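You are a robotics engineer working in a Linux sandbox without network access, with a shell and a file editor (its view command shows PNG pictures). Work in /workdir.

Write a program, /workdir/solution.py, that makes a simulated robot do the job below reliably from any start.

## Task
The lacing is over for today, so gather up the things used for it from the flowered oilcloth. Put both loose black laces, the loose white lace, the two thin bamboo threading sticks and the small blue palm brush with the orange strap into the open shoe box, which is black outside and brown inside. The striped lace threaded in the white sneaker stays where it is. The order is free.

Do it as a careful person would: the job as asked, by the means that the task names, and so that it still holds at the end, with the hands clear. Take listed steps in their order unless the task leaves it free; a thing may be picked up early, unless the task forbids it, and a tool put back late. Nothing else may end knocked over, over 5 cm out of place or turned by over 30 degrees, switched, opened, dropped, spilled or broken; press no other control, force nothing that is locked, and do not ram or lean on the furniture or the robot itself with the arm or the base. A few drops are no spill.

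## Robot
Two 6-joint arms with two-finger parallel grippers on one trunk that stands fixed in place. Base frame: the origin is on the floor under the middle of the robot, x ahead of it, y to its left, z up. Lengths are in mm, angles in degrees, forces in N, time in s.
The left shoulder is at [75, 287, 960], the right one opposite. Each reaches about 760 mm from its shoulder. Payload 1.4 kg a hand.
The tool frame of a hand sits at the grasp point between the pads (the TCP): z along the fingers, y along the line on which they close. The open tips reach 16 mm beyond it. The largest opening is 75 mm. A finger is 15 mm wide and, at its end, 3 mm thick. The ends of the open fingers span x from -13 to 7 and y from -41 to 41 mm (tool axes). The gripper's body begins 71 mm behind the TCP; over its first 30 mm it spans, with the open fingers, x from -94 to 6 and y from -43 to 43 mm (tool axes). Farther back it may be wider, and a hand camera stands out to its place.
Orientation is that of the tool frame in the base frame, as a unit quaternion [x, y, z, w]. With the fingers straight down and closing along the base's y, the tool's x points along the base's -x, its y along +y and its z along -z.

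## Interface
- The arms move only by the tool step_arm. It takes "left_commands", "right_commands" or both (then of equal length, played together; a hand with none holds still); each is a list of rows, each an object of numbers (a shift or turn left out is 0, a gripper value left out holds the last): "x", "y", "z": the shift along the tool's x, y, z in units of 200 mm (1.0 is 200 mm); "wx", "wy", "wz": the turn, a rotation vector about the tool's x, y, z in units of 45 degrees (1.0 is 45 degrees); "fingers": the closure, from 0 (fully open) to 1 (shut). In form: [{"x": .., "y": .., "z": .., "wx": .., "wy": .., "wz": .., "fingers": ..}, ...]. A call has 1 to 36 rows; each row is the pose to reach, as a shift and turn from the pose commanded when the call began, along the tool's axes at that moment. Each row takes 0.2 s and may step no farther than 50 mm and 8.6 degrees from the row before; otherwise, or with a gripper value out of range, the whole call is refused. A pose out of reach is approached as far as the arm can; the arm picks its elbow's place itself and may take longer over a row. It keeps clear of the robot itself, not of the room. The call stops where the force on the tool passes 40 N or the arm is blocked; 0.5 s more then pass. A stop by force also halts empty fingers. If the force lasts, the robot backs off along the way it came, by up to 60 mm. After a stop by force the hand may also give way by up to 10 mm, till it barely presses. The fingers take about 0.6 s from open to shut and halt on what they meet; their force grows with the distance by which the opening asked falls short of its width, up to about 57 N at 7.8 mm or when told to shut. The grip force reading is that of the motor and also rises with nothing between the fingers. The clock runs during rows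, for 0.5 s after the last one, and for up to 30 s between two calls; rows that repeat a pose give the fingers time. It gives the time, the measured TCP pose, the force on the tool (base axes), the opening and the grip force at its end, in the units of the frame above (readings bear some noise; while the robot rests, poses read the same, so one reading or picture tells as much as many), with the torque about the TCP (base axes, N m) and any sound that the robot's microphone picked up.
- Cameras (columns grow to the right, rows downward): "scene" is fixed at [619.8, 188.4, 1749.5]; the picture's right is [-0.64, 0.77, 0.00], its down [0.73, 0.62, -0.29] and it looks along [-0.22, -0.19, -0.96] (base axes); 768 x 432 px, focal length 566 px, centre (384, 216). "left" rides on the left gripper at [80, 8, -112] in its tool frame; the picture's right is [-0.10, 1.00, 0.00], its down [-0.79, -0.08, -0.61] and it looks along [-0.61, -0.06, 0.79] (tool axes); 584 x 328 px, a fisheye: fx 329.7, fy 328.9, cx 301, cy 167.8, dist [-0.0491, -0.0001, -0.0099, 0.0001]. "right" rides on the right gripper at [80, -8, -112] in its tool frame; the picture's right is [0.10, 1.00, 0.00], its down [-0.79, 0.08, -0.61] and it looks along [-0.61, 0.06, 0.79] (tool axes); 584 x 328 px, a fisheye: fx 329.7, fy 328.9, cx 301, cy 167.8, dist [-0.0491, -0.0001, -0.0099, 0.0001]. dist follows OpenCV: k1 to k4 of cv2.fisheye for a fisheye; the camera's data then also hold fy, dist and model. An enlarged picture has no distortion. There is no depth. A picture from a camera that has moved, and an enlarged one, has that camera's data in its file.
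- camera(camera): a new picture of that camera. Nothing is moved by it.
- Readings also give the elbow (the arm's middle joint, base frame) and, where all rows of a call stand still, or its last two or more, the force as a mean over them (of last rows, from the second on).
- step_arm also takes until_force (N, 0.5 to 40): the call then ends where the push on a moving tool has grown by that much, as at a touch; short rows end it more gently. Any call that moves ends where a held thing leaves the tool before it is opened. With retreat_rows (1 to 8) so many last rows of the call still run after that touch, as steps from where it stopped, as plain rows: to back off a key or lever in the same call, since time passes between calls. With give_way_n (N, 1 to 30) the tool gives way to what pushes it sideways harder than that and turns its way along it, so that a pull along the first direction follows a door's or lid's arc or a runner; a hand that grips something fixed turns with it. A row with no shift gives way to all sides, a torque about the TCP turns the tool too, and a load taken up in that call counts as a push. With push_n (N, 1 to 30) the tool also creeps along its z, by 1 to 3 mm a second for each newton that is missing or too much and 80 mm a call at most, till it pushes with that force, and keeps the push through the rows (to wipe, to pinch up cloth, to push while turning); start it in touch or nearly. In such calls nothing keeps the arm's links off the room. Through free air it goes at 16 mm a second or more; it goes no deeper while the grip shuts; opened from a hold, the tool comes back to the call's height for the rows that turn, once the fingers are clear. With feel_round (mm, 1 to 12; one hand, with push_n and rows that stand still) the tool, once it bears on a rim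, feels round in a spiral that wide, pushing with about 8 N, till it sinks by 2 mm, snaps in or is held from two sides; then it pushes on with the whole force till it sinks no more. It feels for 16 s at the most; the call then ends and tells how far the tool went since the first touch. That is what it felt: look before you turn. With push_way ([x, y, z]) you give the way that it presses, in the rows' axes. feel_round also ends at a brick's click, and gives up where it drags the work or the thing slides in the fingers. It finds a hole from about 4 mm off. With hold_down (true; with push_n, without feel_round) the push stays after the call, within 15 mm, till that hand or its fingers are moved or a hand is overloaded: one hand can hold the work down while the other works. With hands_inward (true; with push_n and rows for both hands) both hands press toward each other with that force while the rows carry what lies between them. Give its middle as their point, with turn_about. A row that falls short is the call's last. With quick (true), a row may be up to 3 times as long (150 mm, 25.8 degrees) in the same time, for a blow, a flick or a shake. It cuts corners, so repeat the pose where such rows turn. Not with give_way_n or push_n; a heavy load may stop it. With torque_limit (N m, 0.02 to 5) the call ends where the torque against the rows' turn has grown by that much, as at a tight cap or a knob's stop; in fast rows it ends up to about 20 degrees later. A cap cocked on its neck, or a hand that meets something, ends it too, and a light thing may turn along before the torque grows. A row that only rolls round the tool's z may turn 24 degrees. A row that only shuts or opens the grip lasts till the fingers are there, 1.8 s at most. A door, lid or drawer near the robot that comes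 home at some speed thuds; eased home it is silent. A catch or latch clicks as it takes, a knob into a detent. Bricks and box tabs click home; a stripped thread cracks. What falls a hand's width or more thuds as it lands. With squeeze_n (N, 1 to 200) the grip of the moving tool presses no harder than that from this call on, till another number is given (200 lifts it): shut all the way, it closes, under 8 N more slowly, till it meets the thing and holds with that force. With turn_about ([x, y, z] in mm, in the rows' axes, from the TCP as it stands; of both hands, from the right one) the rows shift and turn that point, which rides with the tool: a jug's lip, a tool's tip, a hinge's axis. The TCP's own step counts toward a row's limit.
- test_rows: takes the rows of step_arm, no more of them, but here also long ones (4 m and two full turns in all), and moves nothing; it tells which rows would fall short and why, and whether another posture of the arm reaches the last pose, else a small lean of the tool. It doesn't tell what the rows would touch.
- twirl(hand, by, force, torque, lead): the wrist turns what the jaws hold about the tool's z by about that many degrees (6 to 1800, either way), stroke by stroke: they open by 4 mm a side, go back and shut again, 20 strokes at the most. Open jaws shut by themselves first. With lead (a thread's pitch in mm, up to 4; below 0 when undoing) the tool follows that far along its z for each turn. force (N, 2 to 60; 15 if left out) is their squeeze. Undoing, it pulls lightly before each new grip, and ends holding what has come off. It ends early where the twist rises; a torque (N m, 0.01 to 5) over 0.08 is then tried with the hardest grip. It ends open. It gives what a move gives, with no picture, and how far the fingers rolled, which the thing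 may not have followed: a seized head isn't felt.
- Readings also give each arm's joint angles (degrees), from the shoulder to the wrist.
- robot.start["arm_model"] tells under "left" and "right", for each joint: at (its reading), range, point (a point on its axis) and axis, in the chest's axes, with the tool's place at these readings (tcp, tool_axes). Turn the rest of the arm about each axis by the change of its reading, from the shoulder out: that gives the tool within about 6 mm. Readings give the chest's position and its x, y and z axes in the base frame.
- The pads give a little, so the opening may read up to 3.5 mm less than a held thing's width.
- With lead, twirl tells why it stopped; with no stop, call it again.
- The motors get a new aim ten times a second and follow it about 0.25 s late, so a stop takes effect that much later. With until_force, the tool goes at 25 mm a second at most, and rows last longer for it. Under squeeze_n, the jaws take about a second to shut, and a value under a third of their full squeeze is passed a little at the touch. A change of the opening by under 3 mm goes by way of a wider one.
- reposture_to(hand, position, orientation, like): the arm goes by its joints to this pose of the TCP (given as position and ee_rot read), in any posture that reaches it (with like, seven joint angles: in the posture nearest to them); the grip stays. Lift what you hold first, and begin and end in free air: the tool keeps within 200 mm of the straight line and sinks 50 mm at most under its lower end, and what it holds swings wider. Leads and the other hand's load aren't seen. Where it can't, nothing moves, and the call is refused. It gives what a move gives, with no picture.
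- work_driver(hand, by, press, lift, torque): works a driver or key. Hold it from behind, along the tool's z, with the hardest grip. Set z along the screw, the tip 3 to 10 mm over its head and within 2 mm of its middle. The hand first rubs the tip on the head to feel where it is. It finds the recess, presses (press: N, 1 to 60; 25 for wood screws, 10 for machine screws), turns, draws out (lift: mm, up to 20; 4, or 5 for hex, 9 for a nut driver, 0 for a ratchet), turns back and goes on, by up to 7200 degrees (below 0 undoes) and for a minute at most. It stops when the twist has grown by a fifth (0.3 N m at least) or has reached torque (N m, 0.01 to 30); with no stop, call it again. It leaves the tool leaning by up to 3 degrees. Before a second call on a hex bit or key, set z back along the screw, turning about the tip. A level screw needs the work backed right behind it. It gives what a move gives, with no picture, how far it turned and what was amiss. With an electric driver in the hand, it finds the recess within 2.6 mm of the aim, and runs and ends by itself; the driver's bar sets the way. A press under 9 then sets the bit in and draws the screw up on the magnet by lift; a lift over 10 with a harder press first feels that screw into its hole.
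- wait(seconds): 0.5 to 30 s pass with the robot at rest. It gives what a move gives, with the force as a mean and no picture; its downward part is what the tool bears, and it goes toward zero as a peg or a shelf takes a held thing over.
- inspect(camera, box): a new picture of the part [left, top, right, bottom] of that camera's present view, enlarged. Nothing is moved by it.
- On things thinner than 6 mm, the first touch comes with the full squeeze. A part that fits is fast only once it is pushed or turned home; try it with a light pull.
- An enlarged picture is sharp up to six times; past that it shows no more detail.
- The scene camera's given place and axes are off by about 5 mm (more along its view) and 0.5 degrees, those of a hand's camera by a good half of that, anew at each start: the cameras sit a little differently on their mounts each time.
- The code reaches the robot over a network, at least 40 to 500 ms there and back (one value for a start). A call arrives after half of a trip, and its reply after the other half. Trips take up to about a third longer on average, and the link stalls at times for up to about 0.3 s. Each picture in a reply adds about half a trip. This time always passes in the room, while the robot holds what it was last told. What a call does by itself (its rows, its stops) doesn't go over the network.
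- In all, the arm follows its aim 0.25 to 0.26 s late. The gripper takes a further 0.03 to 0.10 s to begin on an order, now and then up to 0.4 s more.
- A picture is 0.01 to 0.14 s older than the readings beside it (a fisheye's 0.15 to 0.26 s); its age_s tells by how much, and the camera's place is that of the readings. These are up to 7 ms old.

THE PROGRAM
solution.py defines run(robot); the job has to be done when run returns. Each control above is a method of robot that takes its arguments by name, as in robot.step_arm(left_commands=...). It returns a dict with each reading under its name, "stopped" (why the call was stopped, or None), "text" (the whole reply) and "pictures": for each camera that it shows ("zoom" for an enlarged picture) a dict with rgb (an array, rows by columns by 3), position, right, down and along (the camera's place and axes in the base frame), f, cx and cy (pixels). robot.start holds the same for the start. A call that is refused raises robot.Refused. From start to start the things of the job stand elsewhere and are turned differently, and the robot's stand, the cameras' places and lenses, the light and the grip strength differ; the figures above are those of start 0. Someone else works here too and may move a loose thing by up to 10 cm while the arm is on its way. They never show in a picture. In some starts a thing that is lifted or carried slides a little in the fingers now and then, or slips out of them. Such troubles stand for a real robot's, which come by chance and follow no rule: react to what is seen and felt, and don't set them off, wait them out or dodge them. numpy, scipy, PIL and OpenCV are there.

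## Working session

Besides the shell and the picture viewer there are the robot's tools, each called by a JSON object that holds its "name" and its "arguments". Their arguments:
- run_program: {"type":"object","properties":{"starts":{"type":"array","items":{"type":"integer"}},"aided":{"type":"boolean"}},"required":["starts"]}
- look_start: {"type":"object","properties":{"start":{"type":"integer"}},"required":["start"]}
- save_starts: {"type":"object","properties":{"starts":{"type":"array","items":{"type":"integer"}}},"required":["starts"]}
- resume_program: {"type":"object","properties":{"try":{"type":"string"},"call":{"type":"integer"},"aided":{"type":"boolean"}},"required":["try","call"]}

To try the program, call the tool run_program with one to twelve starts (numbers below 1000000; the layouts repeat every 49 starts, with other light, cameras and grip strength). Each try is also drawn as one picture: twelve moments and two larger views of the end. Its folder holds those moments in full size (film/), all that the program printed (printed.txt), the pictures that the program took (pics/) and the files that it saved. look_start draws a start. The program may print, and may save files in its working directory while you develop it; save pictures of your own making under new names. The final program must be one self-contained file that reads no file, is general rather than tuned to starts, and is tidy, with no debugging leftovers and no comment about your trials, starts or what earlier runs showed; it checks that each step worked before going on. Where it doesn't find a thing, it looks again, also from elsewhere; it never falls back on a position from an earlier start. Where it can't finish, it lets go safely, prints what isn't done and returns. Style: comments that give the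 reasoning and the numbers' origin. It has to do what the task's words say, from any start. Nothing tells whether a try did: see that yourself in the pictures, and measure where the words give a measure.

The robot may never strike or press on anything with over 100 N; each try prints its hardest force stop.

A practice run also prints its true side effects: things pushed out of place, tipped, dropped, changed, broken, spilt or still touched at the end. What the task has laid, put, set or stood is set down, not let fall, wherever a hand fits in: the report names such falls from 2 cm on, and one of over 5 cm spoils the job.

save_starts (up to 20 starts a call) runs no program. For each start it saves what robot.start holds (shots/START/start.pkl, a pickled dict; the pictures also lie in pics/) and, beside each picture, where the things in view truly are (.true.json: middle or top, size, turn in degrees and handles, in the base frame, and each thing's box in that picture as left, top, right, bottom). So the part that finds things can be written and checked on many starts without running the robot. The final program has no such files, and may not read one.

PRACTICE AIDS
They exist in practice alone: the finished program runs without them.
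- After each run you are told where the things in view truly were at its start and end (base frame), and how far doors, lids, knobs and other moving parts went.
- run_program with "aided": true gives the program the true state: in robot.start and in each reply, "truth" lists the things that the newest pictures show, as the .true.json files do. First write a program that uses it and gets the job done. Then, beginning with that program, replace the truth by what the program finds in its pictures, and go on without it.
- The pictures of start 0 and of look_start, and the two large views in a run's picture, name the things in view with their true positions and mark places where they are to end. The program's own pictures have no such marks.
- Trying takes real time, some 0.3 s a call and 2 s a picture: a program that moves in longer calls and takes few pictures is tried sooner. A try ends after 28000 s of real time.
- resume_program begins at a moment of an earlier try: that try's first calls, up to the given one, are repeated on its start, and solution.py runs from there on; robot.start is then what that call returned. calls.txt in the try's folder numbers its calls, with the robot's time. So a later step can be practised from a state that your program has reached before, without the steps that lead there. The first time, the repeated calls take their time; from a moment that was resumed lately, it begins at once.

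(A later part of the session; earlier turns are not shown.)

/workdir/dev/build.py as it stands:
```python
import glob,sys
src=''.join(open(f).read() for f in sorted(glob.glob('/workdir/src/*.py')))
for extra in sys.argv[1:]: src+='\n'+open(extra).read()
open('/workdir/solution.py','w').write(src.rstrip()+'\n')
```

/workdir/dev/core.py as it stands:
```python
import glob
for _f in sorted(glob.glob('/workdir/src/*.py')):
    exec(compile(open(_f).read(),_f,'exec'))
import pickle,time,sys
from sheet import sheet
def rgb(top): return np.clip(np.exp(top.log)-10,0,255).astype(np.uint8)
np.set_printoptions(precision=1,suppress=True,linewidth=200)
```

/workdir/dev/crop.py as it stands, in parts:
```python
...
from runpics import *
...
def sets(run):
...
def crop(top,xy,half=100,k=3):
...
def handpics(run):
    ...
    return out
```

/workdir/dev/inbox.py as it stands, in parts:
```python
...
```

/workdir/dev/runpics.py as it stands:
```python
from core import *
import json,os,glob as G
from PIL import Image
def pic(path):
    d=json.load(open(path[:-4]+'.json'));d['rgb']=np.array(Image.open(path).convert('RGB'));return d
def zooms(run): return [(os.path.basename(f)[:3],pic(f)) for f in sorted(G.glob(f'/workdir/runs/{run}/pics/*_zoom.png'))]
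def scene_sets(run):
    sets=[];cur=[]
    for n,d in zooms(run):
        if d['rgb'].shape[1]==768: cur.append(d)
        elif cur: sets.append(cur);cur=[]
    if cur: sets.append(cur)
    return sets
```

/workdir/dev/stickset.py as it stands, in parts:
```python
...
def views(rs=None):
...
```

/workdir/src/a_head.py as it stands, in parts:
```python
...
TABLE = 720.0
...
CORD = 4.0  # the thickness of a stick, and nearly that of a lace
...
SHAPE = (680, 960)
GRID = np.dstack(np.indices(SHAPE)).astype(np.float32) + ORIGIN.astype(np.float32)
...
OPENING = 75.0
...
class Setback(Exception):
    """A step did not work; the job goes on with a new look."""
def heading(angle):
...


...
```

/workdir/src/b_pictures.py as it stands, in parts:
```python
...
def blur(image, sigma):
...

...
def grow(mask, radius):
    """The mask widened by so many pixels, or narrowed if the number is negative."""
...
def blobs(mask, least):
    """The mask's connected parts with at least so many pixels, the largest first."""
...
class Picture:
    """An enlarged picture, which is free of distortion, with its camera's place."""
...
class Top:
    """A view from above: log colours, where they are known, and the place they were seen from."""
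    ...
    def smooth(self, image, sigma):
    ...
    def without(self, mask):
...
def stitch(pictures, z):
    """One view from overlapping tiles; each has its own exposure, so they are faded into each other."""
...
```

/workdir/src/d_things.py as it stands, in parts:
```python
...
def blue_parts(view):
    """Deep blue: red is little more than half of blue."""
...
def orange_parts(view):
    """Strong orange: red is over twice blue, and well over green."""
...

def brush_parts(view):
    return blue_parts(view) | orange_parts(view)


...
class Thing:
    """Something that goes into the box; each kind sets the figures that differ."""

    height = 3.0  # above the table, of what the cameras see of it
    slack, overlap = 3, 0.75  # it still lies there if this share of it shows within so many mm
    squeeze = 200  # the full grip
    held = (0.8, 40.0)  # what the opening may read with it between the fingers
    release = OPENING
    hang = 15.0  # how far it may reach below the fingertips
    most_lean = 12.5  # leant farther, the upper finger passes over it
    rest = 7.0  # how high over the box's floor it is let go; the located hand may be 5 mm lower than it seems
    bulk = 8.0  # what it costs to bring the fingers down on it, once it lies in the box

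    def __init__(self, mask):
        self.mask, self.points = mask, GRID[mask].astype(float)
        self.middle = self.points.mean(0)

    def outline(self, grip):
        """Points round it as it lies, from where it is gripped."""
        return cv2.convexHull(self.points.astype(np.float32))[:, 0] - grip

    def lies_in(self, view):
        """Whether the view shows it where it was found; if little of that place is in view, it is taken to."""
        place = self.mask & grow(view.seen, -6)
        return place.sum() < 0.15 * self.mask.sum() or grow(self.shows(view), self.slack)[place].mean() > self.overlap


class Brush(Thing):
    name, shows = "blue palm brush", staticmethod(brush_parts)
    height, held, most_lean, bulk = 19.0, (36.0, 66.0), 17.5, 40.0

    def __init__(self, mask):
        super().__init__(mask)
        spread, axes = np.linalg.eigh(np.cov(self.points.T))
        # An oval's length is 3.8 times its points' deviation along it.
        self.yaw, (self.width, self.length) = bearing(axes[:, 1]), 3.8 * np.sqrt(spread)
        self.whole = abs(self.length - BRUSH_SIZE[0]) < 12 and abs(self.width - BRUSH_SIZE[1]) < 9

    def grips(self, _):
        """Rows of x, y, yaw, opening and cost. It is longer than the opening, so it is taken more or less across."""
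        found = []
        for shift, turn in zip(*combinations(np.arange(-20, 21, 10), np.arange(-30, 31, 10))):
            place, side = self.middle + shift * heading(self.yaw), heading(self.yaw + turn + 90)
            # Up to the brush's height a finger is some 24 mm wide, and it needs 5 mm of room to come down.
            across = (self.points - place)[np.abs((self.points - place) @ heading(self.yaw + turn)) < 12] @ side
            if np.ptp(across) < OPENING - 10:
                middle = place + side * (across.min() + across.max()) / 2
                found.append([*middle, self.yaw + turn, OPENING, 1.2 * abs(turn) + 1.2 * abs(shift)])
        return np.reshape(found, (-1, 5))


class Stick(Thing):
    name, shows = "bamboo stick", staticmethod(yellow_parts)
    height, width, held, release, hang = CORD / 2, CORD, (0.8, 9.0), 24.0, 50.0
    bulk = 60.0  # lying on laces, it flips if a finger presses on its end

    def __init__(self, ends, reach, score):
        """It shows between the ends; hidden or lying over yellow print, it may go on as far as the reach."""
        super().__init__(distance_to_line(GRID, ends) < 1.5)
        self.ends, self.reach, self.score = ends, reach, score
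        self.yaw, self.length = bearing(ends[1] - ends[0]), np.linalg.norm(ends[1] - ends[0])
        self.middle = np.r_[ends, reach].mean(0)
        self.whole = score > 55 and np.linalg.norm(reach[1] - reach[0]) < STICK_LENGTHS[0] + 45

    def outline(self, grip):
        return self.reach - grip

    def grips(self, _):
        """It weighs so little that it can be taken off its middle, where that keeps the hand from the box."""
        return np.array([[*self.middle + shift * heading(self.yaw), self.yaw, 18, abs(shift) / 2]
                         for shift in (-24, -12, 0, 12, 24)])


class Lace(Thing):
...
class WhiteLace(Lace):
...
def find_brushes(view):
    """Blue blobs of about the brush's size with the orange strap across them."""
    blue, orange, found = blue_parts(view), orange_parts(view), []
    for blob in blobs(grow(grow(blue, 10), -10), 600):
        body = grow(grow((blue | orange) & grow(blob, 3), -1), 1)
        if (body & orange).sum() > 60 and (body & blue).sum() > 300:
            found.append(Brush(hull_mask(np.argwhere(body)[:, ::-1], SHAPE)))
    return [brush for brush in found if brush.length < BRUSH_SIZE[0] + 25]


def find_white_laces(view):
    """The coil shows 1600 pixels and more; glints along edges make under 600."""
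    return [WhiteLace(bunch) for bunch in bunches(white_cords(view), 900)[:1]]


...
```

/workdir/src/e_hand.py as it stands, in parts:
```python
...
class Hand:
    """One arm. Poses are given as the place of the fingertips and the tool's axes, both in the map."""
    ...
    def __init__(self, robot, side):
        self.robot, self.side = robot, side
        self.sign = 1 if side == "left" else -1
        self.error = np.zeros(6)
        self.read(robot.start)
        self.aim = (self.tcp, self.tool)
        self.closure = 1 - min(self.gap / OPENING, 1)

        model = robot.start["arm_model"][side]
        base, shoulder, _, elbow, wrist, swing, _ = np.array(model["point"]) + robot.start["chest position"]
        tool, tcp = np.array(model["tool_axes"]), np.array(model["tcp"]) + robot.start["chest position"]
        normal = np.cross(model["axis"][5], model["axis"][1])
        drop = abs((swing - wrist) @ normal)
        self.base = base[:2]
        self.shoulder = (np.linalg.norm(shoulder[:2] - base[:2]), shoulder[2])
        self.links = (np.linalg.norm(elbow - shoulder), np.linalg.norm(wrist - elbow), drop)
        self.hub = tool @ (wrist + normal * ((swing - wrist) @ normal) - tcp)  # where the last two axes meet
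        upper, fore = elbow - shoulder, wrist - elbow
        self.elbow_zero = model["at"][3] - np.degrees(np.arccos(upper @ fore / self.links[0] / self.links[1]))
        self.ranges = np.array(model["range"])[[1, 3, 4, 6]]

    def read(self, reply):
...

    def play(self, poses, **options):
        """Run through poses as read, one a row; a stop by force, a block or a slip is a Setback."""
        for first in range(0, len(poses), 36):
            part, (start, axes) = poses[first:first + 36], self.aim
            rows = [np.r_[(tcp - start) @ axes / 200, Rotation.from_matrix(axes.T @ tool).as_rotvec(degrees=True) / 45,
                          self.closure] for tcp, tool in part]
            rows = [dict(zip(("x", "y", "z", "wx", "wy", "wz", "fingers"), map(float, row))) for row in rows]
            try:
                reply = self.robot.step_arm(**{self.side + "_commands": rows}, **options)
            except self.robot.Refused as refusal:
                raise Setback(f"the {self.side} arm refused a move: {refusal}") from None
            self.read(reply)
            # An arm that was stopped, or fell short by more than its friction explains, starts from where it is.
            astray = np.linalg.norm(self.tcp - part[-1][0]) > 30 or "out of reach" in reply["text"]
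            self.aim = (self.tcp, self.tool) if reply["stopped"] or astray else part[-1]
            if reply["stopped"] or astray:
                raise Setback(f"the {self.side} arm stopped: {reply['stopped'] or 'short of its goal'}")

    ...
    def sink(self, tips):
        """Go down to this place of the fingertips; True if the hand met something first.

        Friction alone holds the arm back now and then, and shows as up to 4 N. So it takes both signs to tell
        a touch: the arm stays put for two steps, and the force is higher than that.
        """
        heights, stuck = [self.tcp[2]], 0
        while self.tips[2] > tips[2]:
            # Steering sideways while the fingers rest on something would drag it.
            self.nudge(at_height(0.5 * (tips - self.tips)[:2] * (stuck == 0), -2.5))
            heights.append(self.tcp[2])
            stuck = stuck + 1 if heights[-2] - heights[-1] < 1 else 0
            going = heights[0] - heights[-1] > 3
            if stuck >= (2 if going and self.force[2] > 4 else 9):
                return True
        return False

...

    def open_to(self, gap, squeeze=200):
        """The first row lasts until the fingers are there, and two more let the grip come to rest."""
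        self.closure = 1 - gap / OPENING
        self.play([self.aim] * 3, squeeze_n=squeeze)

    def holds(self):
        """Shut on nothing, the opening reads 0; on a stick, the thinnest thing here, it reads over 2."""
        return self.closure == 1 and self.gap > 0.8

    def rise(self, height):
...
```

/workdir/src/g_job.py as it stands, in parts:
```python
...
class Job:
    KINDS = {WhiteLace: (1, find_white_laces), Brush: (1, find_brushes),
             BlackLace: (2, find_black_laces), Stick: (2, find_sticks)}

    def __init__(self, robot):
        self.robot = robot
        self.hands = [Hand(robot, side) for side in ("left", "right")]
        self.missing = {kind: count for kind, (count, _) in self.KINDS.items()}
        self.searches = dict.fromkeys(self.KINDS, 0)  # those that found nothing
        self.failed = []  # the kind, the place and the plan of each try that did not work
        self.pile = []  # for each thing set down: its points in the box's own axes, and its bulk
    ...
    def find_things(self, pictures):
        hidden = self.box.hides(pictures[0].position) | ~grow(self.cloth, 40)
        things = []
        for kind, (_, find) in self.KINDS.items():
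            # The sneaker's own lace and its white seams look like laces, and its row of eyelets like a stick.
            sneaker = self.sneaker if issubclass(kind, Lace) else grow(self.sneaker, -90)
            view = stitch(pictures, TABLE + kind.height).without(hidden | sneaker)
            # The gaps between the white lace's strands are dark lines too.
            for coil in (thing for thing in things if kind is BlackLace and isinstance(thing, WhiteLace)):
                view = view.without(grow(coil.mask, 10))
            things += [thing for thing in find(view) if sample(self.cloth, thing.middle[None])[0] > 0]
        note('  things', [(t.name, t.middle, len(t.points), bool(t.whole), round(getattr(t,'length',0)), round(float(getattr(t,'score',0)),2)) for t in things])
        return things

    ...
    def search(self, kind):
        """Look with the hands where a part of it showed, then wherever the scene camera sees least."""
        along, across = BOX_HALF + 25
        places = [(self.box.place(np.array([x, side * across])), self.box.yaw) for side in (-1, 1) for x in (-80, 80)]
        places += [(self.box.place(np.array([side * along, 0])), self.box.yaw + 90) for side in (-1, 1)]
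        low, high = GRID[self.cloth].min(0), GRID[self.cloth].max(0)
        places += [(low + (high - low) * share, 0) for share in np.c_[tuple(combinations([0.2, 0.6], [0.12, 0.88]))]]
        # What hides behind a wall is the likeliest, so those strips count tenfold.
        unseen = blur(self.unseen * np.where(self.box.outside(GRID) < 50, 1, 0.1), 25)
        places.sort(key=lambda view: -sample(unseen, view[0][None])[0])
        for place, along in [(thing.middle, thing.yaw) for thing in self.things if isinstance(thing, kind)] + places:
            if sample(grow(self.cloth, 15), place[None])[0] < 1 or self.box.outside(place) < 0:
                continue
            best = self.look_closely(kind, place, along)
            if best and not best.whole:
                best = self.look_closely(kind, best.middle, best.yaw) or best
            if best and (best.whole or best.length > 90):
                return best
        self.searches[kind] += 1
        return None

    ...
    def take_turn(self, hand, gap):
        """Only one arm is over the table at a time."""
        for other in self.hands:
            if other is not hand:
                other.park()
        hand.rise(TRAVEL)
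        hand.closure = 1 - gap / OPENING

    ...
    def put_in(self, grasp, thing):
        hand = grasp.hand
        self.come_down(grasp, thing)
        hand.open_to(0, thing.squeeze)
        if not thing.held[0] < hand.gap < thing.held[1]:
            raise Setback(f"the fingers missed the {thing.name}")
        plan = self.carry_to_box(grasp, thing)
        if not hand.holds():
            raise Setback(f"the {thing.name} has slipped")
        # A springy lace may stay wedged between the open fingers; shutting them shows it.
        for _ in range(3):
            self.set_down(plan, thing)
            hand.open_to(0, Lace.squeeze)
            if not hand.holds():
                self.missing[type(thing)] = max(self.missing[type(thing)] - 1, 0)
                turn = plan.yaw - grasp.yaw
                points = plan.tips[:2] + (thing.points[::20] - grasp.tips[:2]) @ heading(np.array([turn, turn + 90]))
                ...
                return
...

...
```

View /workdir/v/a.png

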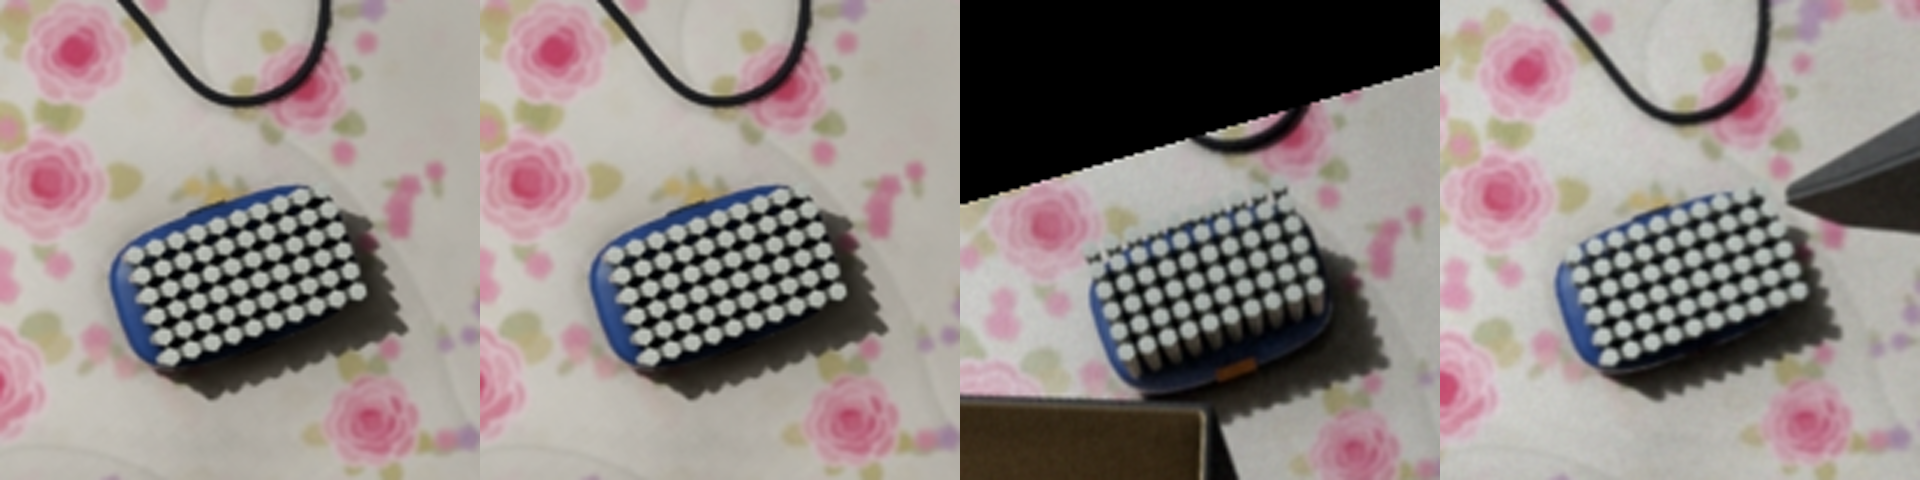

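```bash
cd /workdir/runs/014_start3 && ls | head -20; cat printed.txt | cut -c1-250 | head -20; grep '^# 1[56][0-9] ' trace.txt | tail -12 | head -7 | cut -c1-200; grep '^# 16[0-4] ' trace.txt | cut -c1-200
```

```text
calls.txt
dump.pkl
film
film.png
pics
printed.txt
solution.py
trace.txt
Trying again: the blue palm brush has been moved.
Trying again: the right arm stopped: stopped in row 32 (right hand): the held thing left the tool; the commanded pose is now the measured one.
Trying again: the black lace has been moved.
Trying again: the black lace has been moved.
Trying again: the black lace has been moved.
Trying again: the black lace has been moved.
Trying again: the black lace has been moved.
Not set down in the box: 1 x blue palm brush, 1 x black lace
# 158 t=252.4 r 1 d [-0.3 -0.7  2.4] -> (618.2 -252.3 746.7) F (-3.1 0.9 2.6) gap 75 0 
# 159 t=253.5 r 1 d [-0.4 -0.7  2.4] -> (618 -251.8 744.7) F (-5.6 0 3.4) gap 75 0.1 
# 160 t=254.4 r 1 d [-0.6 -0.6  2.4] -> (618.2 -252.9 744.9) F (1.4 -0.1 3.8) gap 75 0 
# 161 t=255.4 r 1 d [-0.3 -0.6  2.4] -> (618.2 -253 744.8) F (0.4 -0.4 4.2) gap 75 0 
# 162 t=256.9 r 3 d [0. 0. 0.] -> (618.9 -253.4 743.6) F (3.6 -0.5 1) gap 49.3 55 {squeeze_n=200}
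# 163 t=261.1 r 16 d [  17.7   45.7 -162.7] -> (616.1 -253.1 889.6) F (12 0.3 0.2) gap 49.3 54.9 
# 164 t=268.2 r 36 d [181.8 -78.5  -5.2] -> (543.4 -111.9 902.3) F (1.5 0.7 0.8) gap 0 39 
# 160 t=254.4 r 1 d [-0.6 -0.6  2.4] -> (618.2 -252.9 744.9) F (1.4 -0.1 3.8) gap 75 0 
# 161 t=255.4 r 1 d [-0.3 -0.6  2.4] -> (618.2 -253 744.8) F (0.4 -0.4 4.2) gap 75 0 
# 162 t=256.9 r 3 d [0. 0. 0.] -> (618.9 -253.4 743.6) F (3.6 -0.5 1) gap 49.3 55 {squeeze_n=200}
# 163 t=261.1 r 16 d [  17.7   45.7 -162.7] -> (616.1 -253.1 889.6) F (12 0.3 0.2) gap 49.3 54.9 
# 164 t=268.2 r 36 d [181.8 -78.5  -5.2] -> (543.4 -111.9 902.3) F (1.5 0.7 0.8) gap 0 39 
```

```bash
cd /workdir/dev && cat > t12.py <<'E'
from crop import *
def tuft(view):
    detail = (view.light - view.smooth(view.light, 3)) * view.seen
    waves=[]
    for yaw in range(0,180,10):
        phase=GRID@(heading(yaw)*2*np.pi/7.2).astype(np.float32)
        waves.append(cv2.magnitude(*(blur(detail*wave(phase),3.5) for wave in (np.cos,np.sin))))
    return np.minimum(waves[:9],waves[9:]).max(0)
run='014_start3'
S=sets(run)
V=[stitch([Picture(d) for d in S[4]],TABLE+19)]
H={h[0]:h for h in handpics(run)}
V+=[H[k][1].top(TABLE+19) for k in (175,190,321,325)]
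top=[];bot=[]
for v in V:
    t0=time.time();t=tuft(v);print(time.time()-t0,t.max(),np.sum(t>0.04),np.sum(t>0.06),[int(b.sum()) for b in blobs(t>0.04,50)],blue_parts(v).sum())
    top.append(crop(v,(631,-181),64,3))
    m=np.dstack([np.clip(t*1500,0,255),(t>0.04)*80.,blue_parts(v)*255.]).astype(np.float32)
    bot.append(crop(Top(np.log(m+10.01),v.seen,None),(631,-181),64,3))
cv2.imwrite('/workdir/v/a.png',np.concatenate([np.concatenate(top,1),np.concatenate(bot,1)])[...,::-1])
E
python3 t12.py
```

```text
0.25055432319641113 0.32838076 21760 10260 [3936, 2450, 2009, 1838, 1375, 1088, 1028, 746, 569, 474, 335, 311, 259, 221, 204, 158, 151, 142, 139, 137, 136, 134, 130, 123, 118, 113, 108, 108, 107, 106, 106, 103, 103, 97, 92, 84, 84, 83, 81, 76, 76, 73, 72, 71, 70, 68, 67, 65, 64, 63, 60, 58, 58, 53] 1129
0.1659231185913086 0.3038895 8630 6144 [3882, 3288, 188, 144, 127, 92, 80, 78, 66, 60, 56, 51, 50] 100
0.14898443222045898 0.28489092 8275 5707 [3690, 2629, 725, 297, 146, 116, 111, 109, 94, 66, 54] 129
0.14487957954406738 0.2807186 4959 3820 [4134, 169, 114, 100, 100, 70, 61] 106
0.14401531219482422 0.21345994 5377 3997 [4491, 706, 69] 116
```

View /workdir/v/a.png

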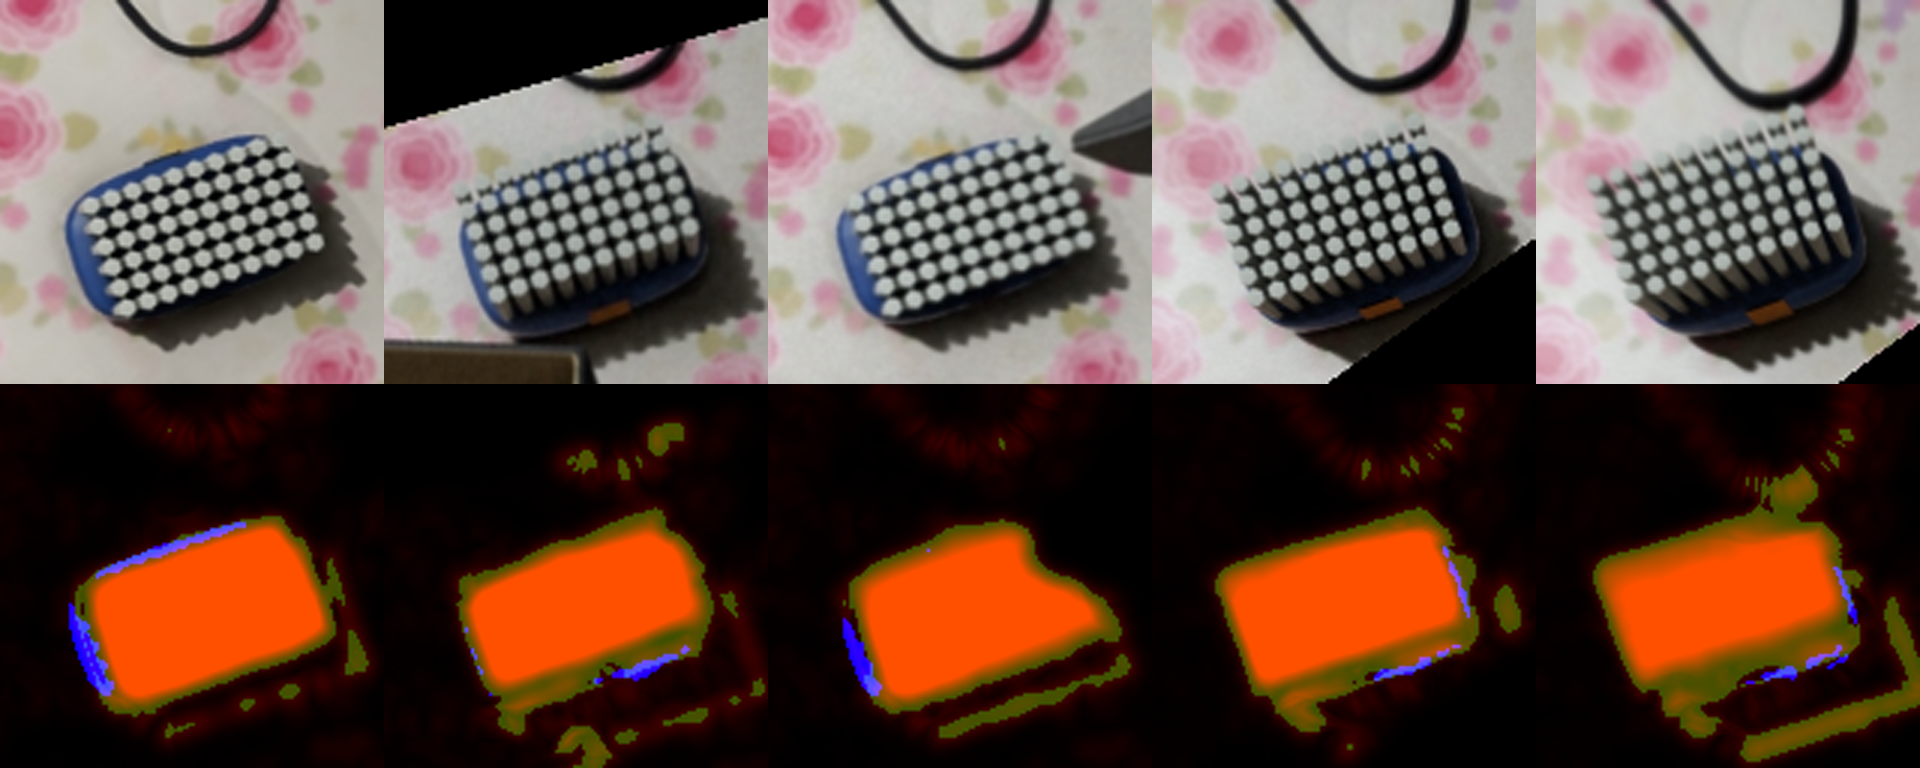

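```bash
cd /workdir/dev && cat > t12.py <<'E'
from stickset import *
def tuft(view):
    detail = (view.light - view.smooth(view.light, 3)) * view.seen
    waves=[]
    for yaw in range(0,180,10):
        phase=GRID@(heading(yaw)*2*np.pi/7.2).astype(np.float32)
        waves.append(cv2.magnitude(*(blur(detail*wave(phase),5) for wave in (np.cos,np.sin))))
    return np.minimum(waves[:9],waves[9:]).max(0)
R=[]
for n,v,st,cl in views():
    t=tuft(v)*cl;R.append([max([int(b.sum()) for b in blobs(t>h,5)]+[0]) for h in (.04,.06,.08,.1)]+[t.max()*100])
print(np.sort(np.array(R),0)[-4:])
run='014_start3';S=sets(run);V=[stitch([Picture(d) for d in S[4]],TABLE+19)];H={h[0]:h for h in handpics(run)}
V+=[H[k][1].top(TABLE+19) for k in (175,321,325)]
for v in V:
    t=tuft(v);print([max([int(b.sum()) for b in blobs(t>h,5)]+[0]) for h in (.04,.06,.08,.1)],t.max())
E
python3 t12.py
```

```text
[[1071.   480.   256.   135.    15.2]
 [1126.   490.   259.   142.    15.3]
 [1254.   494.   263.   153.    15.4]
 [1923.   503.   292.   156.    15.5]]
[4155, 3722, 3430, 3204] 0.31483647
[4024, 3447, 3030, 2722] 0.29485074
[4213, 3746, 3319, 2979] 0.27142015
[4159, 3391, 2918, 2591] 0.19847764
```

```bash
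cd /workdir/runs && grep -A14 '^# 241 ' 014_start6/trace.txt | cut -c1-170; grep -B9 'missed' 014_start0/trace.txt | cut -c1-170; grep -h -A2 '^  down' 014_start*/trace.txt | grep 'gap [0-3]' | cut -d' ' -f2,13- | cut -c1-100 | head -20
```

```text
# 241 inspect {camera=left box=(110 0 490 190)}
  located [ -2.  -15.1   7.9   0.2  -2.   -3.7] tips [412.7 153.1 774.1]
# 242 t=443.6 l 3 d [18.4  1.2 24. ] -> (406.3 169.8 749.8) F (0.8 -0.7 2.7) gap 17.9 0.1 
# 243 t=444.9 l 1 d [2.  0.2 1.6] -> (405.6 169.3 746.1) F (-2.7 1 2.9) gap 17.9 0 
# 244 t=445.9 l 1 d [1.7 0.4 1.9] -> (405.2 170.1 742.9) F (-0.6 -1.5 1.5) gap 17.9 0.1 
# 245 t=447.0 l 1 d [ 1.5 -0.   2. ] -> (404.6 170 740.4) F (0 0 3.7) gap 17.9 0.1 
# 246 t=448.1 l 1 d [1.3 0.  2.2] -> (404.3 170.5 737.8) F (0.2 -0.5 3.9) gap 17.9 0.1 
# 247 t=449.1 l 1 d [ 1.1 -0.2  2.3] -> (404.1 170.4 735.1) F (0.1 -0.5 3.1) gap 17.9 0 
# 248 t=450.2 l 1 d [ 1.1 -0.2  2.3] -> (403.6 171 731.5) F (-0.9 -0.6 2.5) gap 17.9 0.1 
# 249 t=451.3 l 1 d [ 0.8 -0.5  2.5] -> (403.4 170.4 730.5) F (-3.3 1.6 5.1) gap 17.9 0 
# 250 t=452.4 l 1 d [ 0.8 -0.2  2.6] -> (403.5 170.6 730.4) F (-6 1.8 9.9) gap 17.9 0 
# 251 t=453.4 l 1 d [1.5 0.  2. ] -> (403.9 171 730.1) F (-8.8 3.6 15.8) gap 17.9 0.1 
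  down True [411.2 155.  724.9] [412.6 154.1 720. ] 721.13
# 252 t=454.6 l 3 d [0. 0. 0.] -> (405.6 169.3 730.7) F (0.2 -0.2 -0.8) gap 0 0.1 {squeeze_n=200}
! 252 stopped in row 1 (left hand): the force on the tool passed its limit at 40 N (the readings are from after the stop); the commanded pose is now the measured one (sto
# 93 t=125.3 l 1 d [-0.5 -0.1  2.5] -> (440.4 153.3 743.1) F (-1.9 0.2 1.8) gap 17.8 0.1 
# 94 t=126.1 l 1 d [-0.3  0.   2.5] -> (440.8 152.9 740.5) F (-1.2 -0.4 1.5) gap 17.8 0 
# 95 t=126.9 l 1 d [-0.2 -0.   2.5] -> (441.5 153 738.5) F (-0.4 -0.4 1.1) gap 17.8 0.2 
# 96 t=127.7 l 1 d [0.2 0.1 2.5] -> (442.1 153.1 737.1) F (-0.5 -0.4 2.8) gap 17.8 0.2 
# 97 t=128.5 l 1 d [0.5 0.2 2.6] -> (442.2 152.8 737) F (2.4 -0.5 3.8) gap 17.8 0.1 
# 98 t=129.3 l 1 d [-0.3  0.   2.5] -> (442.3 152.8 736.9) F (3.3 -0.7 3.7) gap 17.8 0 
# 99 t=130.1 l 1 d [-0.3  0.   2.5] -> (442.2 152.8 736.7) F (-1 0.2 4.4) gap 17.8 0.3 
  down True [440.6 151.1 721.1] [439.  151.1 720. ] 720.53
# 100 t=131.8 l 3 d [0. 0. 0.] -> (441.3 153.5 736.7) F (-3.5 0.9 5.6) gap 0 43.8 {squeeze_n=200}
SETBACK the fingers missed the bamboo stick
100 736.7) F (-3.5 0.9 5.6) gap 0 43.8 {squeeze_n=200}
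131 736.8) F (-4.2 0 6.8) gap 2.2 56.4 {squeeze_n=200}
349 735.7) F (-0.9 0.5 5) gap 2.2 56.8 {squeeze_n=200}
31 736.1) F (-1.5 0.2 4.9) gap 2.3 56.7 {squeeze_n=200}
97 735) F (-0.8 0.2 5.2) gap 12.5 17 {squeeze_n=20}
31 741.9) F (-3.1 -1.4 2.4) gap 2.2 58.9 {squeeze_n=200}
87 734.8) F (-1.8 -1.3 5.8) gap 10.8 17.8 {squeeze_n=20}
337 735) F (-3.9 1.1 4) gap 2.5 58.7 {squeeze_n=200}
96 734.4) F (-1 -0.2 6.2) gap 13.2 17 {squeeze_n=20}
205 735.4) F (-2.6 0.3 4) gap 2.7 60.1 {squeeze_n=200}
350 (384.6 -192.2 732) F (0.3 1.5 4) gap 0 0.1 
351 -> (382.5 -197 731.5) F (2.9 1.9 3.2) gap 0 0.2 
382 735.1) F (-3.6 -1 5.3) gap 2.4 60.1 {squeeze_n=200}
32 736.2) F (-4.2 0.1 4.3) gap 10.5 19.4 {squeeze_n=20}
85 735.9) F (-3.9 -1.1 5.1) gap 2.5 54.6 {squeeze_n=200}
389 -> (433.4 162.9 735.4) F (-1.1 -1.9 4.2) gap 0 42 
390 173 735.6) F (0.4 -2.4 3.4) gap 0 42.7 
424 736.5) F (-6.2 1.2 4.4) gap 2.5 54.8 {squeeze_n=200}
30 735) F (-1 -0.7 5.6) gap 11.7 16.9 {squeeze_n=20}
254 (383.8 213.1 734.6) F (-1.2 -2.3 3.5) gap 0 30.1 
```

```bash
cd /workdir && python3 - <<'E'
def sub(f,a,b,n=1):
    s=open(f).read();assert s.count(a)>=1,(f,a);s=s.replace(a,b) if n==0 else s.replace(a,b,n);open(f,'w').write(s)
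d='src/d_things.py'
sub(d,'''def brush_parts(view):
    return blue_parts(view) | orange_parts(view)
''','''def bristle_parts(view):
    """The underside of the brush: white tufts in a square grid, 7.2 mm apart, which make two crossing waves."""
    detail, waves = (view.light - view.smooth(view.light, 3)) * view.seen, []
    for yaw in range(0, 180, 10):
        phase = GRID @ (heading(yaw) * 2 * np.pi / 7.2).astype(np.float32)
        waves.append(cv2.magnitude(*(blur(detail * wave(phase), 5) for wave in (np.cos, np.sin))))
    # The tufts cover 3000 pixels with waves of 0.2 and more; crossing laces pass 0.09 on 300 pixels at most.
    return np.any([np.zeros(SHAPE, bool)] + blobs(np.minimum(waves[:9], waves[9:]).max(0) > 0.09, 700), 0)


def brush_parts(view):
    return blue_parts(view) | orange_parts(view) | bristle_parts(view)
''')
sub(d,'''    """Blue blobs of about the brush's size with the orange strap across them."""
    blue, orange, found = blue_parts(view), orange_parts(view), []
    for blob in blobs(grow(grow(blue, 10), -10), 600):
        body = grow(grow((blue | orange) & grow(blob, 3), -1), 1)
        if (body & orange).sum() > 60 and (body & blue).sum() > 300:
''','''    """Blue blobs of about the brush's size with the orange strap across them, or its bristles if it lies upturned."""
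    blue, orange, bristles, found = blue_parts(view), orange_parts(view), bristle_parts(view), []
    for blob in blobs(grow(grow(blue | bristles, 10), -10), 600):
        body = grow(grow((blue | orange | bristles) & grow(blob, 3), -1), 1)
        if (body & bristles).any() or (body & orange).sum() > 60 and (body & blue).sum() > 300:
''')
sub(d,'''    squeeze = 200  # the full grip
    held = (0.8, 40.0)  # what the opening may read with it between the fingers
''','''    pinch, squeeze = 0.0, 200  # the opening that is asked for and the limit to the force: the full grip
    held = (0.8, 40.0)  # what the opening may read with it between the fingers
    enough = 70.0  # the length that has to show for a try, if no view shows it whole
''')
sub(d,'19.0, (36.0, 66.0), 17.5, 40.0','19.0, (22.0, 66.0), 17.5, 40.0')
sub(d,'''    height, width, held, release, hang = CORD / 2, CORD, (0.8, 9.0), 24.0, 50.0
''','''    height, width, held, enough, release, hang = CORD / 2, CORD, (1.8, 9.0), 85.0, 24.0, 50.0
    pinch = 1.0  # 3 mm short of its thickness makes 22 N; the full grip can shoot it out from the fingertips
''')
sub(d,'''WhiteLace(bunch) for bunch''','''WhiteLace(bunch) for bunch''')
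h='src/e_hand.py'
sub(h,'''        self.closure = 1 - min(self.gap / OPENING, 1)
''','''        self.asked, self.gripping = min(self.gap, OPENING), False  # the opening that the fingers were last told
''')
sub(h,'''    def play(self, poses, **options):
        """Run through poses as read, one a row; a stop by force, a block or a slip is a Setback."""
        for first in range(0, len(poses), 36):
''','''    def play(self, poses, gaps=None, **options):
        """Run through poses as read, one a row; a stop by force, a block or a slip is a Setback."""
        gaps = np.full(len(poses), self.asked) if gaps is None else gaps
        for first in range(0, len(poses), 36):
''')
sub(h,"self.closure] for tcp, tool in part]","1 - gap / OPENING] for (tcp, tool), gap in zip(part, gaps[first:])]")
sub(h,'''            # An arm that was stopped, or fell short by more than its friction explains, starts from where it is.
            astray = np.linalg.norm(self.tcp - part[-1][0]) > 30 or "out of reach" in reply["text"]
            self.aim = (self.tcp, self.tool) if reply["stopped"] or astray else part[-1]
''','''            # After a stop, or at the end of its reach, the arm's next rows count from where it is.
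            at_limit = "out of reach" in reply["text"]
            astray = np.linalg.norm(self.tcp - part[-1][0]) > (15 if at_limit else 30)
            self.aim = (self.tcp, self.tool) if reply["stopped"] or at_limit or astray else part[-1]
''')
sub(h,'''        a touch: the arm stays put for two steps, and the force is higher than that.
''','''        a touch: the arm stays put, and the force is higher than that, clearly so or for two steps.
''')
sub(h,"if stuck >= (2 if going and self.force[2] > 4 else 9):","if stuck >= (1 if self.force[2] > 8 else 2 if going and self.force[2] > 4 else 9):")
sub(h,'''    def open_to(self, gap, squeeze=200):
        """The first row lasts until the fingers are there, and two more let the grip come to rest."""
        self.closure = 1 - gap / OPENING
        self.play([self.aim] * 3, squeeze_n=squeeze)

    def holds(self):
        """Shut on nothing, the opening reads 0; on a stick, the thinnest thing here, it reads over 2."""
        return self.closure == 1 and self.gap > 0.8
''','''    def open_to(self, gap):
        """The first row lasts until the fingers are there, and the second lets the thing come to rest."""
        self.asked, self.gripping = gap, False
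        self.play([self.aim] * 2, squeeze_n=200)

    def grip(self, gap, squeeze):
        """Close to this opening; the last 12 mm go in steps of 4, so that a thin thing is met gently."""
        gaps = np.minimum(gap + np.array([12, 8, 4, 0, 0, 0]), self.asked)
        self.asked, self.gripping = gap, True
        self.play([self.aim] * len(gaps), gaps, squeeze_n=squeeze)

    def holds(self):
        """Empty fingers reach the opening asked to 0.2 mm; a stick, the thinnest thing here, keeps them 2 mm off."""
        return self.gripping and self.gap > self.asked + 0.8
''')
j='src/g_job.py'
sub(j,"hand.closure = 1 - gap / OPENING","hand.asked, hand.gripping = gap, False")
sub(j,"hand.open_to(0, thing.squeeze)","hand.grip(thing.pinch, thing.squeeze)")
sub(j,"hand.open_to(0, Lace.squeeze)","hand.grip(0, Lace.squeeze)")
sub(j,"best.length > 90","best.length > best.enough")
sub(j,'''    KINDS = {WhiteLace: (1, find_white_laces), Brush: (1, find_brushes),
''','''    KINDS = {Brush: (1, find_brushes), WhiteLace: (1, find_white_laces),
''')
sub(j,'''            # The gaps between the white lace's strands are dark lines too.
            for coil in (thing for thing in things if kind is BlackLace and isinstance(thing, WhiteLace)):
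                view = view.without(grow(coil.mask, 10))
''','''            # The brush's tufts make light and dark lines too, as do the gaps between the white lace's strands.
            for thing in things if issubclass(kind, Lace) else ():
                view = view.without(grow(thing.mask, 10 if isinstance(thing, Lace) else 5))
''')
E
grep -n "closure\|KINDS" src/*.py; sed -n 1,60p dev/fake.py
```

```text
src/g_job.py:5:    KINDS = {Brush: (1, find_brushes), WhiteLace: (1, find_white_laces),
src/g_job.py:11:        self.missing = {kind: count for kind, (count, _) in self.KINDS.items()}
src/g_job.py:12:        self.searches = dict.fromkeys(self.KINDS, 0)  # those that found nothing
src/g_job.py:57:        for kind, (_, find) in self.KINDS.items():
src/g_job.py:151:            for kind in self.KINDS:
# kinematic dry run on the true layouts: plans, row limits and joint room
from core import *
from layout import truth
import builtins
LOG=[]
def note(*a): LOG.append(a)
import core; core.note=note
class Fake:
    class Refused(Exception): pass
    def __init__(s,start):
        s.start=start;s.p={k:(np.array(start[k+'_position'],float),Rotation.from_quat(start[k+'_ee_rot']).as_matrix()) for k in('left','right')};s.gap={'left':75,'right':75};s.worst=99;s.rows=0;s.width=0;s.hands=None
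    def step_arm(s,**kw):
        side='left' if 'left_commands' in kw else 'right';p0,R0=s.p[side];p,R=p0,R0;h=s.hands[side=='right'];P=[];Q=[]
        assert 1<=len(kw[side+'_commands'])<=36
        for r in kw[side+'_commands']:
            q=p0+R0@np.array([r['x'],r['y'],r['z']])*200;S=R0@Rotation.from_rotvec(np.array([r['wx'],r['wy'],r['wz']])*45,degrees=True).as_matrix()
            assert np.linalg.norm(q-p)<=50 and np.degrees(Rotation.from_matrix(R.T@S).magnitude())<=8.6,(np.linalg.norm(q-p),np.degrees(Rotation.from_matrix(R.T@S).magnitude()))
            p,R=q,S;P.append(p);Q.append(R);s.rows+=1
        room=h.posture(np.array(P),np.array(Q))[1];s.worst=min(s.worst,room[1:].min() if len(room)>1 else 99)
        s.p[side]=(p,R);g=75*(1-r['fingers']);s.gap[side]=max(g,s.width)
        if g>s.width and 'squeeze_n' in kw: s.width=0
        low=p[2]+(R@TIP)[2]-tip_drop(R,s.gap[side]);pr=p+UP*max(720-low,0)
        return {side+'_position':pr,side+'_ee_rot':Rotation.from_matrix(R).as_quat(),side+'_finger_gap':s.gap[side],side+'_force':[0,0,max(720-low,0)],'stopped':None,'text':''}
def synth(t,shift=(0,0)):
    c=np.array(t['centre'][:2])+shift
    if 'brush' in t['name']:
        u=(GRID-c)@heading(np.array([t['yaw'],t['yaw']+90])).T;return Brush((np.abs(u[...,0]/41)**3+np.abs(u[...,1]/25)**3)<1)
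    if 'stick' in t['name']:
        return Stick(c+np.outer([-.5,.5],heading(t['yaw']))*t['size'][0],1,Top(np.zeros(SHAPE+(3,)),np.ones(SHAPE,bool),None))
def setup(i):
    st=pickle.load(open(f'/workdir/shots/{i}/start.pkl','rb'));R=Fake(st);J=Job(R);R.hands=J.hands;T=truth(i)
    b=[t for t in T if t['name']=='shoe box'][0];J.box=Box(b['centre'][:2],b['yaw'])
    w=[t for t in T if t['name']=='white lace'][0]['centre'];o=np.array(w[:2])-[419,-253]
    J.cloth=((GRID>=o+[350,-335])&(GRID<=o+[850,335])).all(2);J.table=ndimage.distance_transform_edt(J.cloth);J.sneaker=np.zeros(SHAPE,bool)
    J.look=lambda hand:(Dummy(),True);J.box_has_moved=lambda:False
    return R,J,T
class Dummy:
    position=np.array([0,0,2000.])
    def top(s,z): return Top(np.zeros(SHAPE+(3,),np.float32),np.zeros(SHAPE,bool),None)
def short(p): return p and f'{p.hand.side[0]} {p.tips[:2].round()} c{p.cost:.0f} y{p.yaw:.0f} p{p.pitch:.0f} l{p.lean:.0f}'
if __name__=='__main__':
  for i in (list(map(int,sys.argv[1:])) or range(40)):
    R,J,T=setup(i);out=f'{i:2d}'
    for t in sorted(T,key=lambda t:'brush' not in t['name']):
        th=synth(t)
        if th is None: continue
        J.things=[th];LOG.clear();R.worst=99;g=J.grasp_for(th)
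        R.width=0
        o=Hand.open_to
        def ot(s,gap,squeeze=200):
            if gap==0 and squeeze==200: R.width=48 if isinstance(th,Brush) else 2.4
            o(s,gap,squeeze)
        Hand.open_to=ot
        try: J.fetch(th)
        except Setback as e: out+=f' SETBACK {e}'
        Hand.open_to=o
        for h in J.hands: h.park()
        pl=[a[1] for a in LOG if a[0]=='  placing']
        out+=f" | {t['name'][:5]} "+(f"c{g.cost:.0f} p{g.pitch:.0f} l{g.lean:.0f}" if g else 'RAKE')+(f" >c{pl[0]['cost']:.0f} z{pl[0]['tips'][2]:.0f}" if pl and pl[0] else '')+(f' ROOM{R.worst:.0f}' if R.worst<2 else '')
    print(out,flush=True)
```

```bash
cd /workdir && python3 - <<'E'
def sub(f,a,b,n=1):
    s=open(f).read();assert s.count(a)>=1,(f,a);s=s.replace(a,b) if n==0 else s.replace(a,b,n);open(f,'w').write(s)
j='src/g_job.py'
sub(j,'''    KINDS = {Brush: (1, find_brushes), WhiteLace: (1, find_white_laces),
''','''    KINDS = {WhiteLace: (1, find_white_laces), Brush: (1, find_brushes),
''')
sub(j,"        for kind, (_, find) in self.KINDS.items():\n","        for kind in (Brush, WhiteLace, BlackLace, Stick):\n            find = self.KINDS[kind][1]\n")
f='dev/fake.py'
sub(f,"return Stick(c+np.outer([-.5,.5],heading(t['yaw']))*t['size'][0],1,Top(np.zeros(SHAPE+(3,)),np.ones(SHAPE,bool),None))","return Stick(c+np.outer([-.5,.5],heading(t['yaw']))*t['size'][0],c+np.outer([-.5,.5],heading(t['yaw']))*(t['size'][0]+12),100)")
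sub(f,'''o=Hand.open_to
        def ot(s,gap,squeeze=200):
            if gap==0 and squeeze==200: R.width=48 if isinstance(th,Brush) else 2.4
            o(s,gap,squeeze)
        Hand.open_to=ot''','''o=Hand.grip
        def ot(s,gap,squeeze=200):
            if squeeze==200: R.width=48 if isinstance(th,Brush) else 3.4
            o(s,gap,squeeze)
        Hand.grip=ot''')
sub(f,"Hand.open_to=o\n","Hand.grip=o\n")
E
cd dev; time python3 fake.py | sed 's/bambo/st/g; s/blue /br/' | cut -c1-130; python3 build.py x_log.py
```

```text
 0 | br c14 p-20 l0 >c56 z725 ROOM2 | st c0 p0 l0 >c14 z725 | short c13 p-10 l0 >c26 z724
 1 | br c16 p5 l0 >c10 z724 ROOM2 | st RAKE | short c44 p20 l-10 >c24 z725
 2 | br c4 p5 l0 >c5 z724 ROOM1 | st RAKE | short c0 p0 l0 >c43 z729
 3 | br c59 p-35 l8 >c56 z727 ROOM2 | st c0 p0 l0 >c6 z723 | short RAKE
 4 | br c0 p0 l0 >c0 z723 ROOM1 | st c10 p-5 l0 >c37 z724 | short RAKE
 5 | br c0 p0 l0 >c2 z723 ROOM2 | st c0 p0 l0 >c35 z723 | short RAKE
 6 | br c0 p0 l0 >c7 z723 ROOM2 | st c0 p0 l0 >c40 z723 | short c21 p-30 l0 >c75 z730
 7 | br c4 p5 l0 >c17 z727 ROOM1 | st RAKE | short c21 p30 l0 >c28 z726
 8 | br c4 p-5 l0 >c58 z728 ROOM2 | st c28 p40 l0 >c38 z727 | short c8 p0 l-2 >c55 z730
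 9 | br c0 p0 l0 >c21 z727 ROOM2 | st c72 p40 l12 >c63 z732 | short c7 p10 l0 >c67 z733
10 | br c0 p0 l0 >c29 z728 ROOM1 | st c28 p0 l8 >c50 z729 | short c10 p15 l0 >c51 z729
11 | br c82 p-30 l12 >c77 z737 ROOM2 | st c0 p0 l0 >c78 z731 | short c28 p40 l0 >c47 z727
12 | br c8 p0 l2 >c2 z723 | st c0 p0 l0 >c36 z726 | short c32 p35 l-2 >c47 z726
13 | br c0 p0 l0 >c1 z723 | st RAKE | short RAKE
14 | br c0 p0 l0 >c1 z723 | st c0 p0 l0 >c28 z723 | short c0 p0 l0 >c36 z725
15 | br c0 p0 l0 >c0 z723 | st c62 p-35 l-12 >c81 z731 | short c0 p0 l0 >c53 z729
16 | br c0 p0 l0 >c48 z728 ROOM1 | st RAKE | short RAKE
17 | br c60 p-10 l-18 >c29 z728 ROOM2 | st c29 p20 l5 >c26 z725 | short c0 p0 l0 >c37 z723
18 | br c0 p0 l0 >c3 z723 ROOM2 | st c0 p0 l0 >c42 z723 | short c0 p0 l0 >c60 z730
19 | br c0 p0 l0 >c0 z723 ROOM1 | st c7 p-10 l0 >c34 z724 | short c0 p0 l0 >c50 z726
20 | br c0 p0 l0 >c1 z723 ROOM1 | st c11 p5 l2 >c33 z724 | short c0 p0 l0 >c62 z729
21 | br c4 p5 l0 >c9 z724 ROOM2 | st RAKE | short RAKE
22 | br c4 p5 l0 >c14 z727 ROOM1 | st c14 p20 l0 >c20 z725 | short c36 p-35 l0 >c73 z731
23 | br c10 p15 l0 >c58 z732 ROOM1 | st RAKE | short c0 p0 l0 >c45 z729
24 | br c10 p15 l0 >c14 z725 | st c0 p0 l0 >c12 z723 | short c8 p0 l-2 >c23 z723
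25 | br c4 p5 l0 >c5 z724 ROOM1 | st c22 p0 l8 >c40 z723 | short c0 p0 l0 >c57 z729
26 | br c0 p0 l0 >c4 z723 ROOM1 | st c36 p0 l10 >c39 z723 | short c0 p0 l0 >c38 z729
27 | br c10 p15 l0 >c15 z725 ROOM1 | st c0 p0 l0 >c13 z723 | short c0 p0 l0 >c32 z725
28 | br c0 p0 l0 >c20 z727 ROOM2 | st c0 p0 l0 >c41 z723 | short c58 p30 l-12 >c47 z726
29 | br c4 p-5 l0 >c9 z724 ROOM2 | st c0 p0 l0 >c56 z725 | short c0 p0 l0 >c29 z729
30 | br c7 p10 l0 >c32 z730 ROOM1 | st c0 p0 l0 >c39 z728 | short RAKE
31 | br c0 p0 l0 >c2 z723 ROOM1 | st c0 p0 l0 >c36 z723 | short c6 p0 l0 >c41 z725
32 | br c34 p-5 l-10 >c22 z727 ROOM2 | st c26 p15 l5 >c19 z725 | short c0 p0 l0 >c46 z729
33 | br c0 p0 l0 >c3 z723 ROOM2 | st c22 p0 l8 >c23 z723 | short c10 p-15 l0 >c25 z725
34 | br c48 p40 l2 >c33 z727 ROOM2 | st c10 p15 l0 >c59 z730 | short c40 p40 l0 >c75 z730
35 | br c10 p15 l0 >c14 z725 ROOM2 | st c0 p0 l0 >c14 z723 | short c24 p35 l0 >c80 z729
36 | br c0 p0 l0 >c3 z723 ROOM1 | st c0 p0 l0 >c24 z723 | short c0 p0 l0 >c38 z723
37 | br c7 p10 l0 >c9 z724 ROOM2 | st c0 p0 l0 >c39 z723 | short c39 p-15 l8 >c48 z725
38 | br c0 p0 l0 >c3 z723 ROOM1 | st c0 p0 l0 >c40 z723 | short c0 p0 l0 >c54 z726
39 | br c0 p0 l0 >c29 z728 ROOM1 | st c0 p0 l0 >c37 z728 | short c0 p0 l0 >c55 z729
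real	1m4.553s
user	1m3.136s
sys	0m1.493s
```

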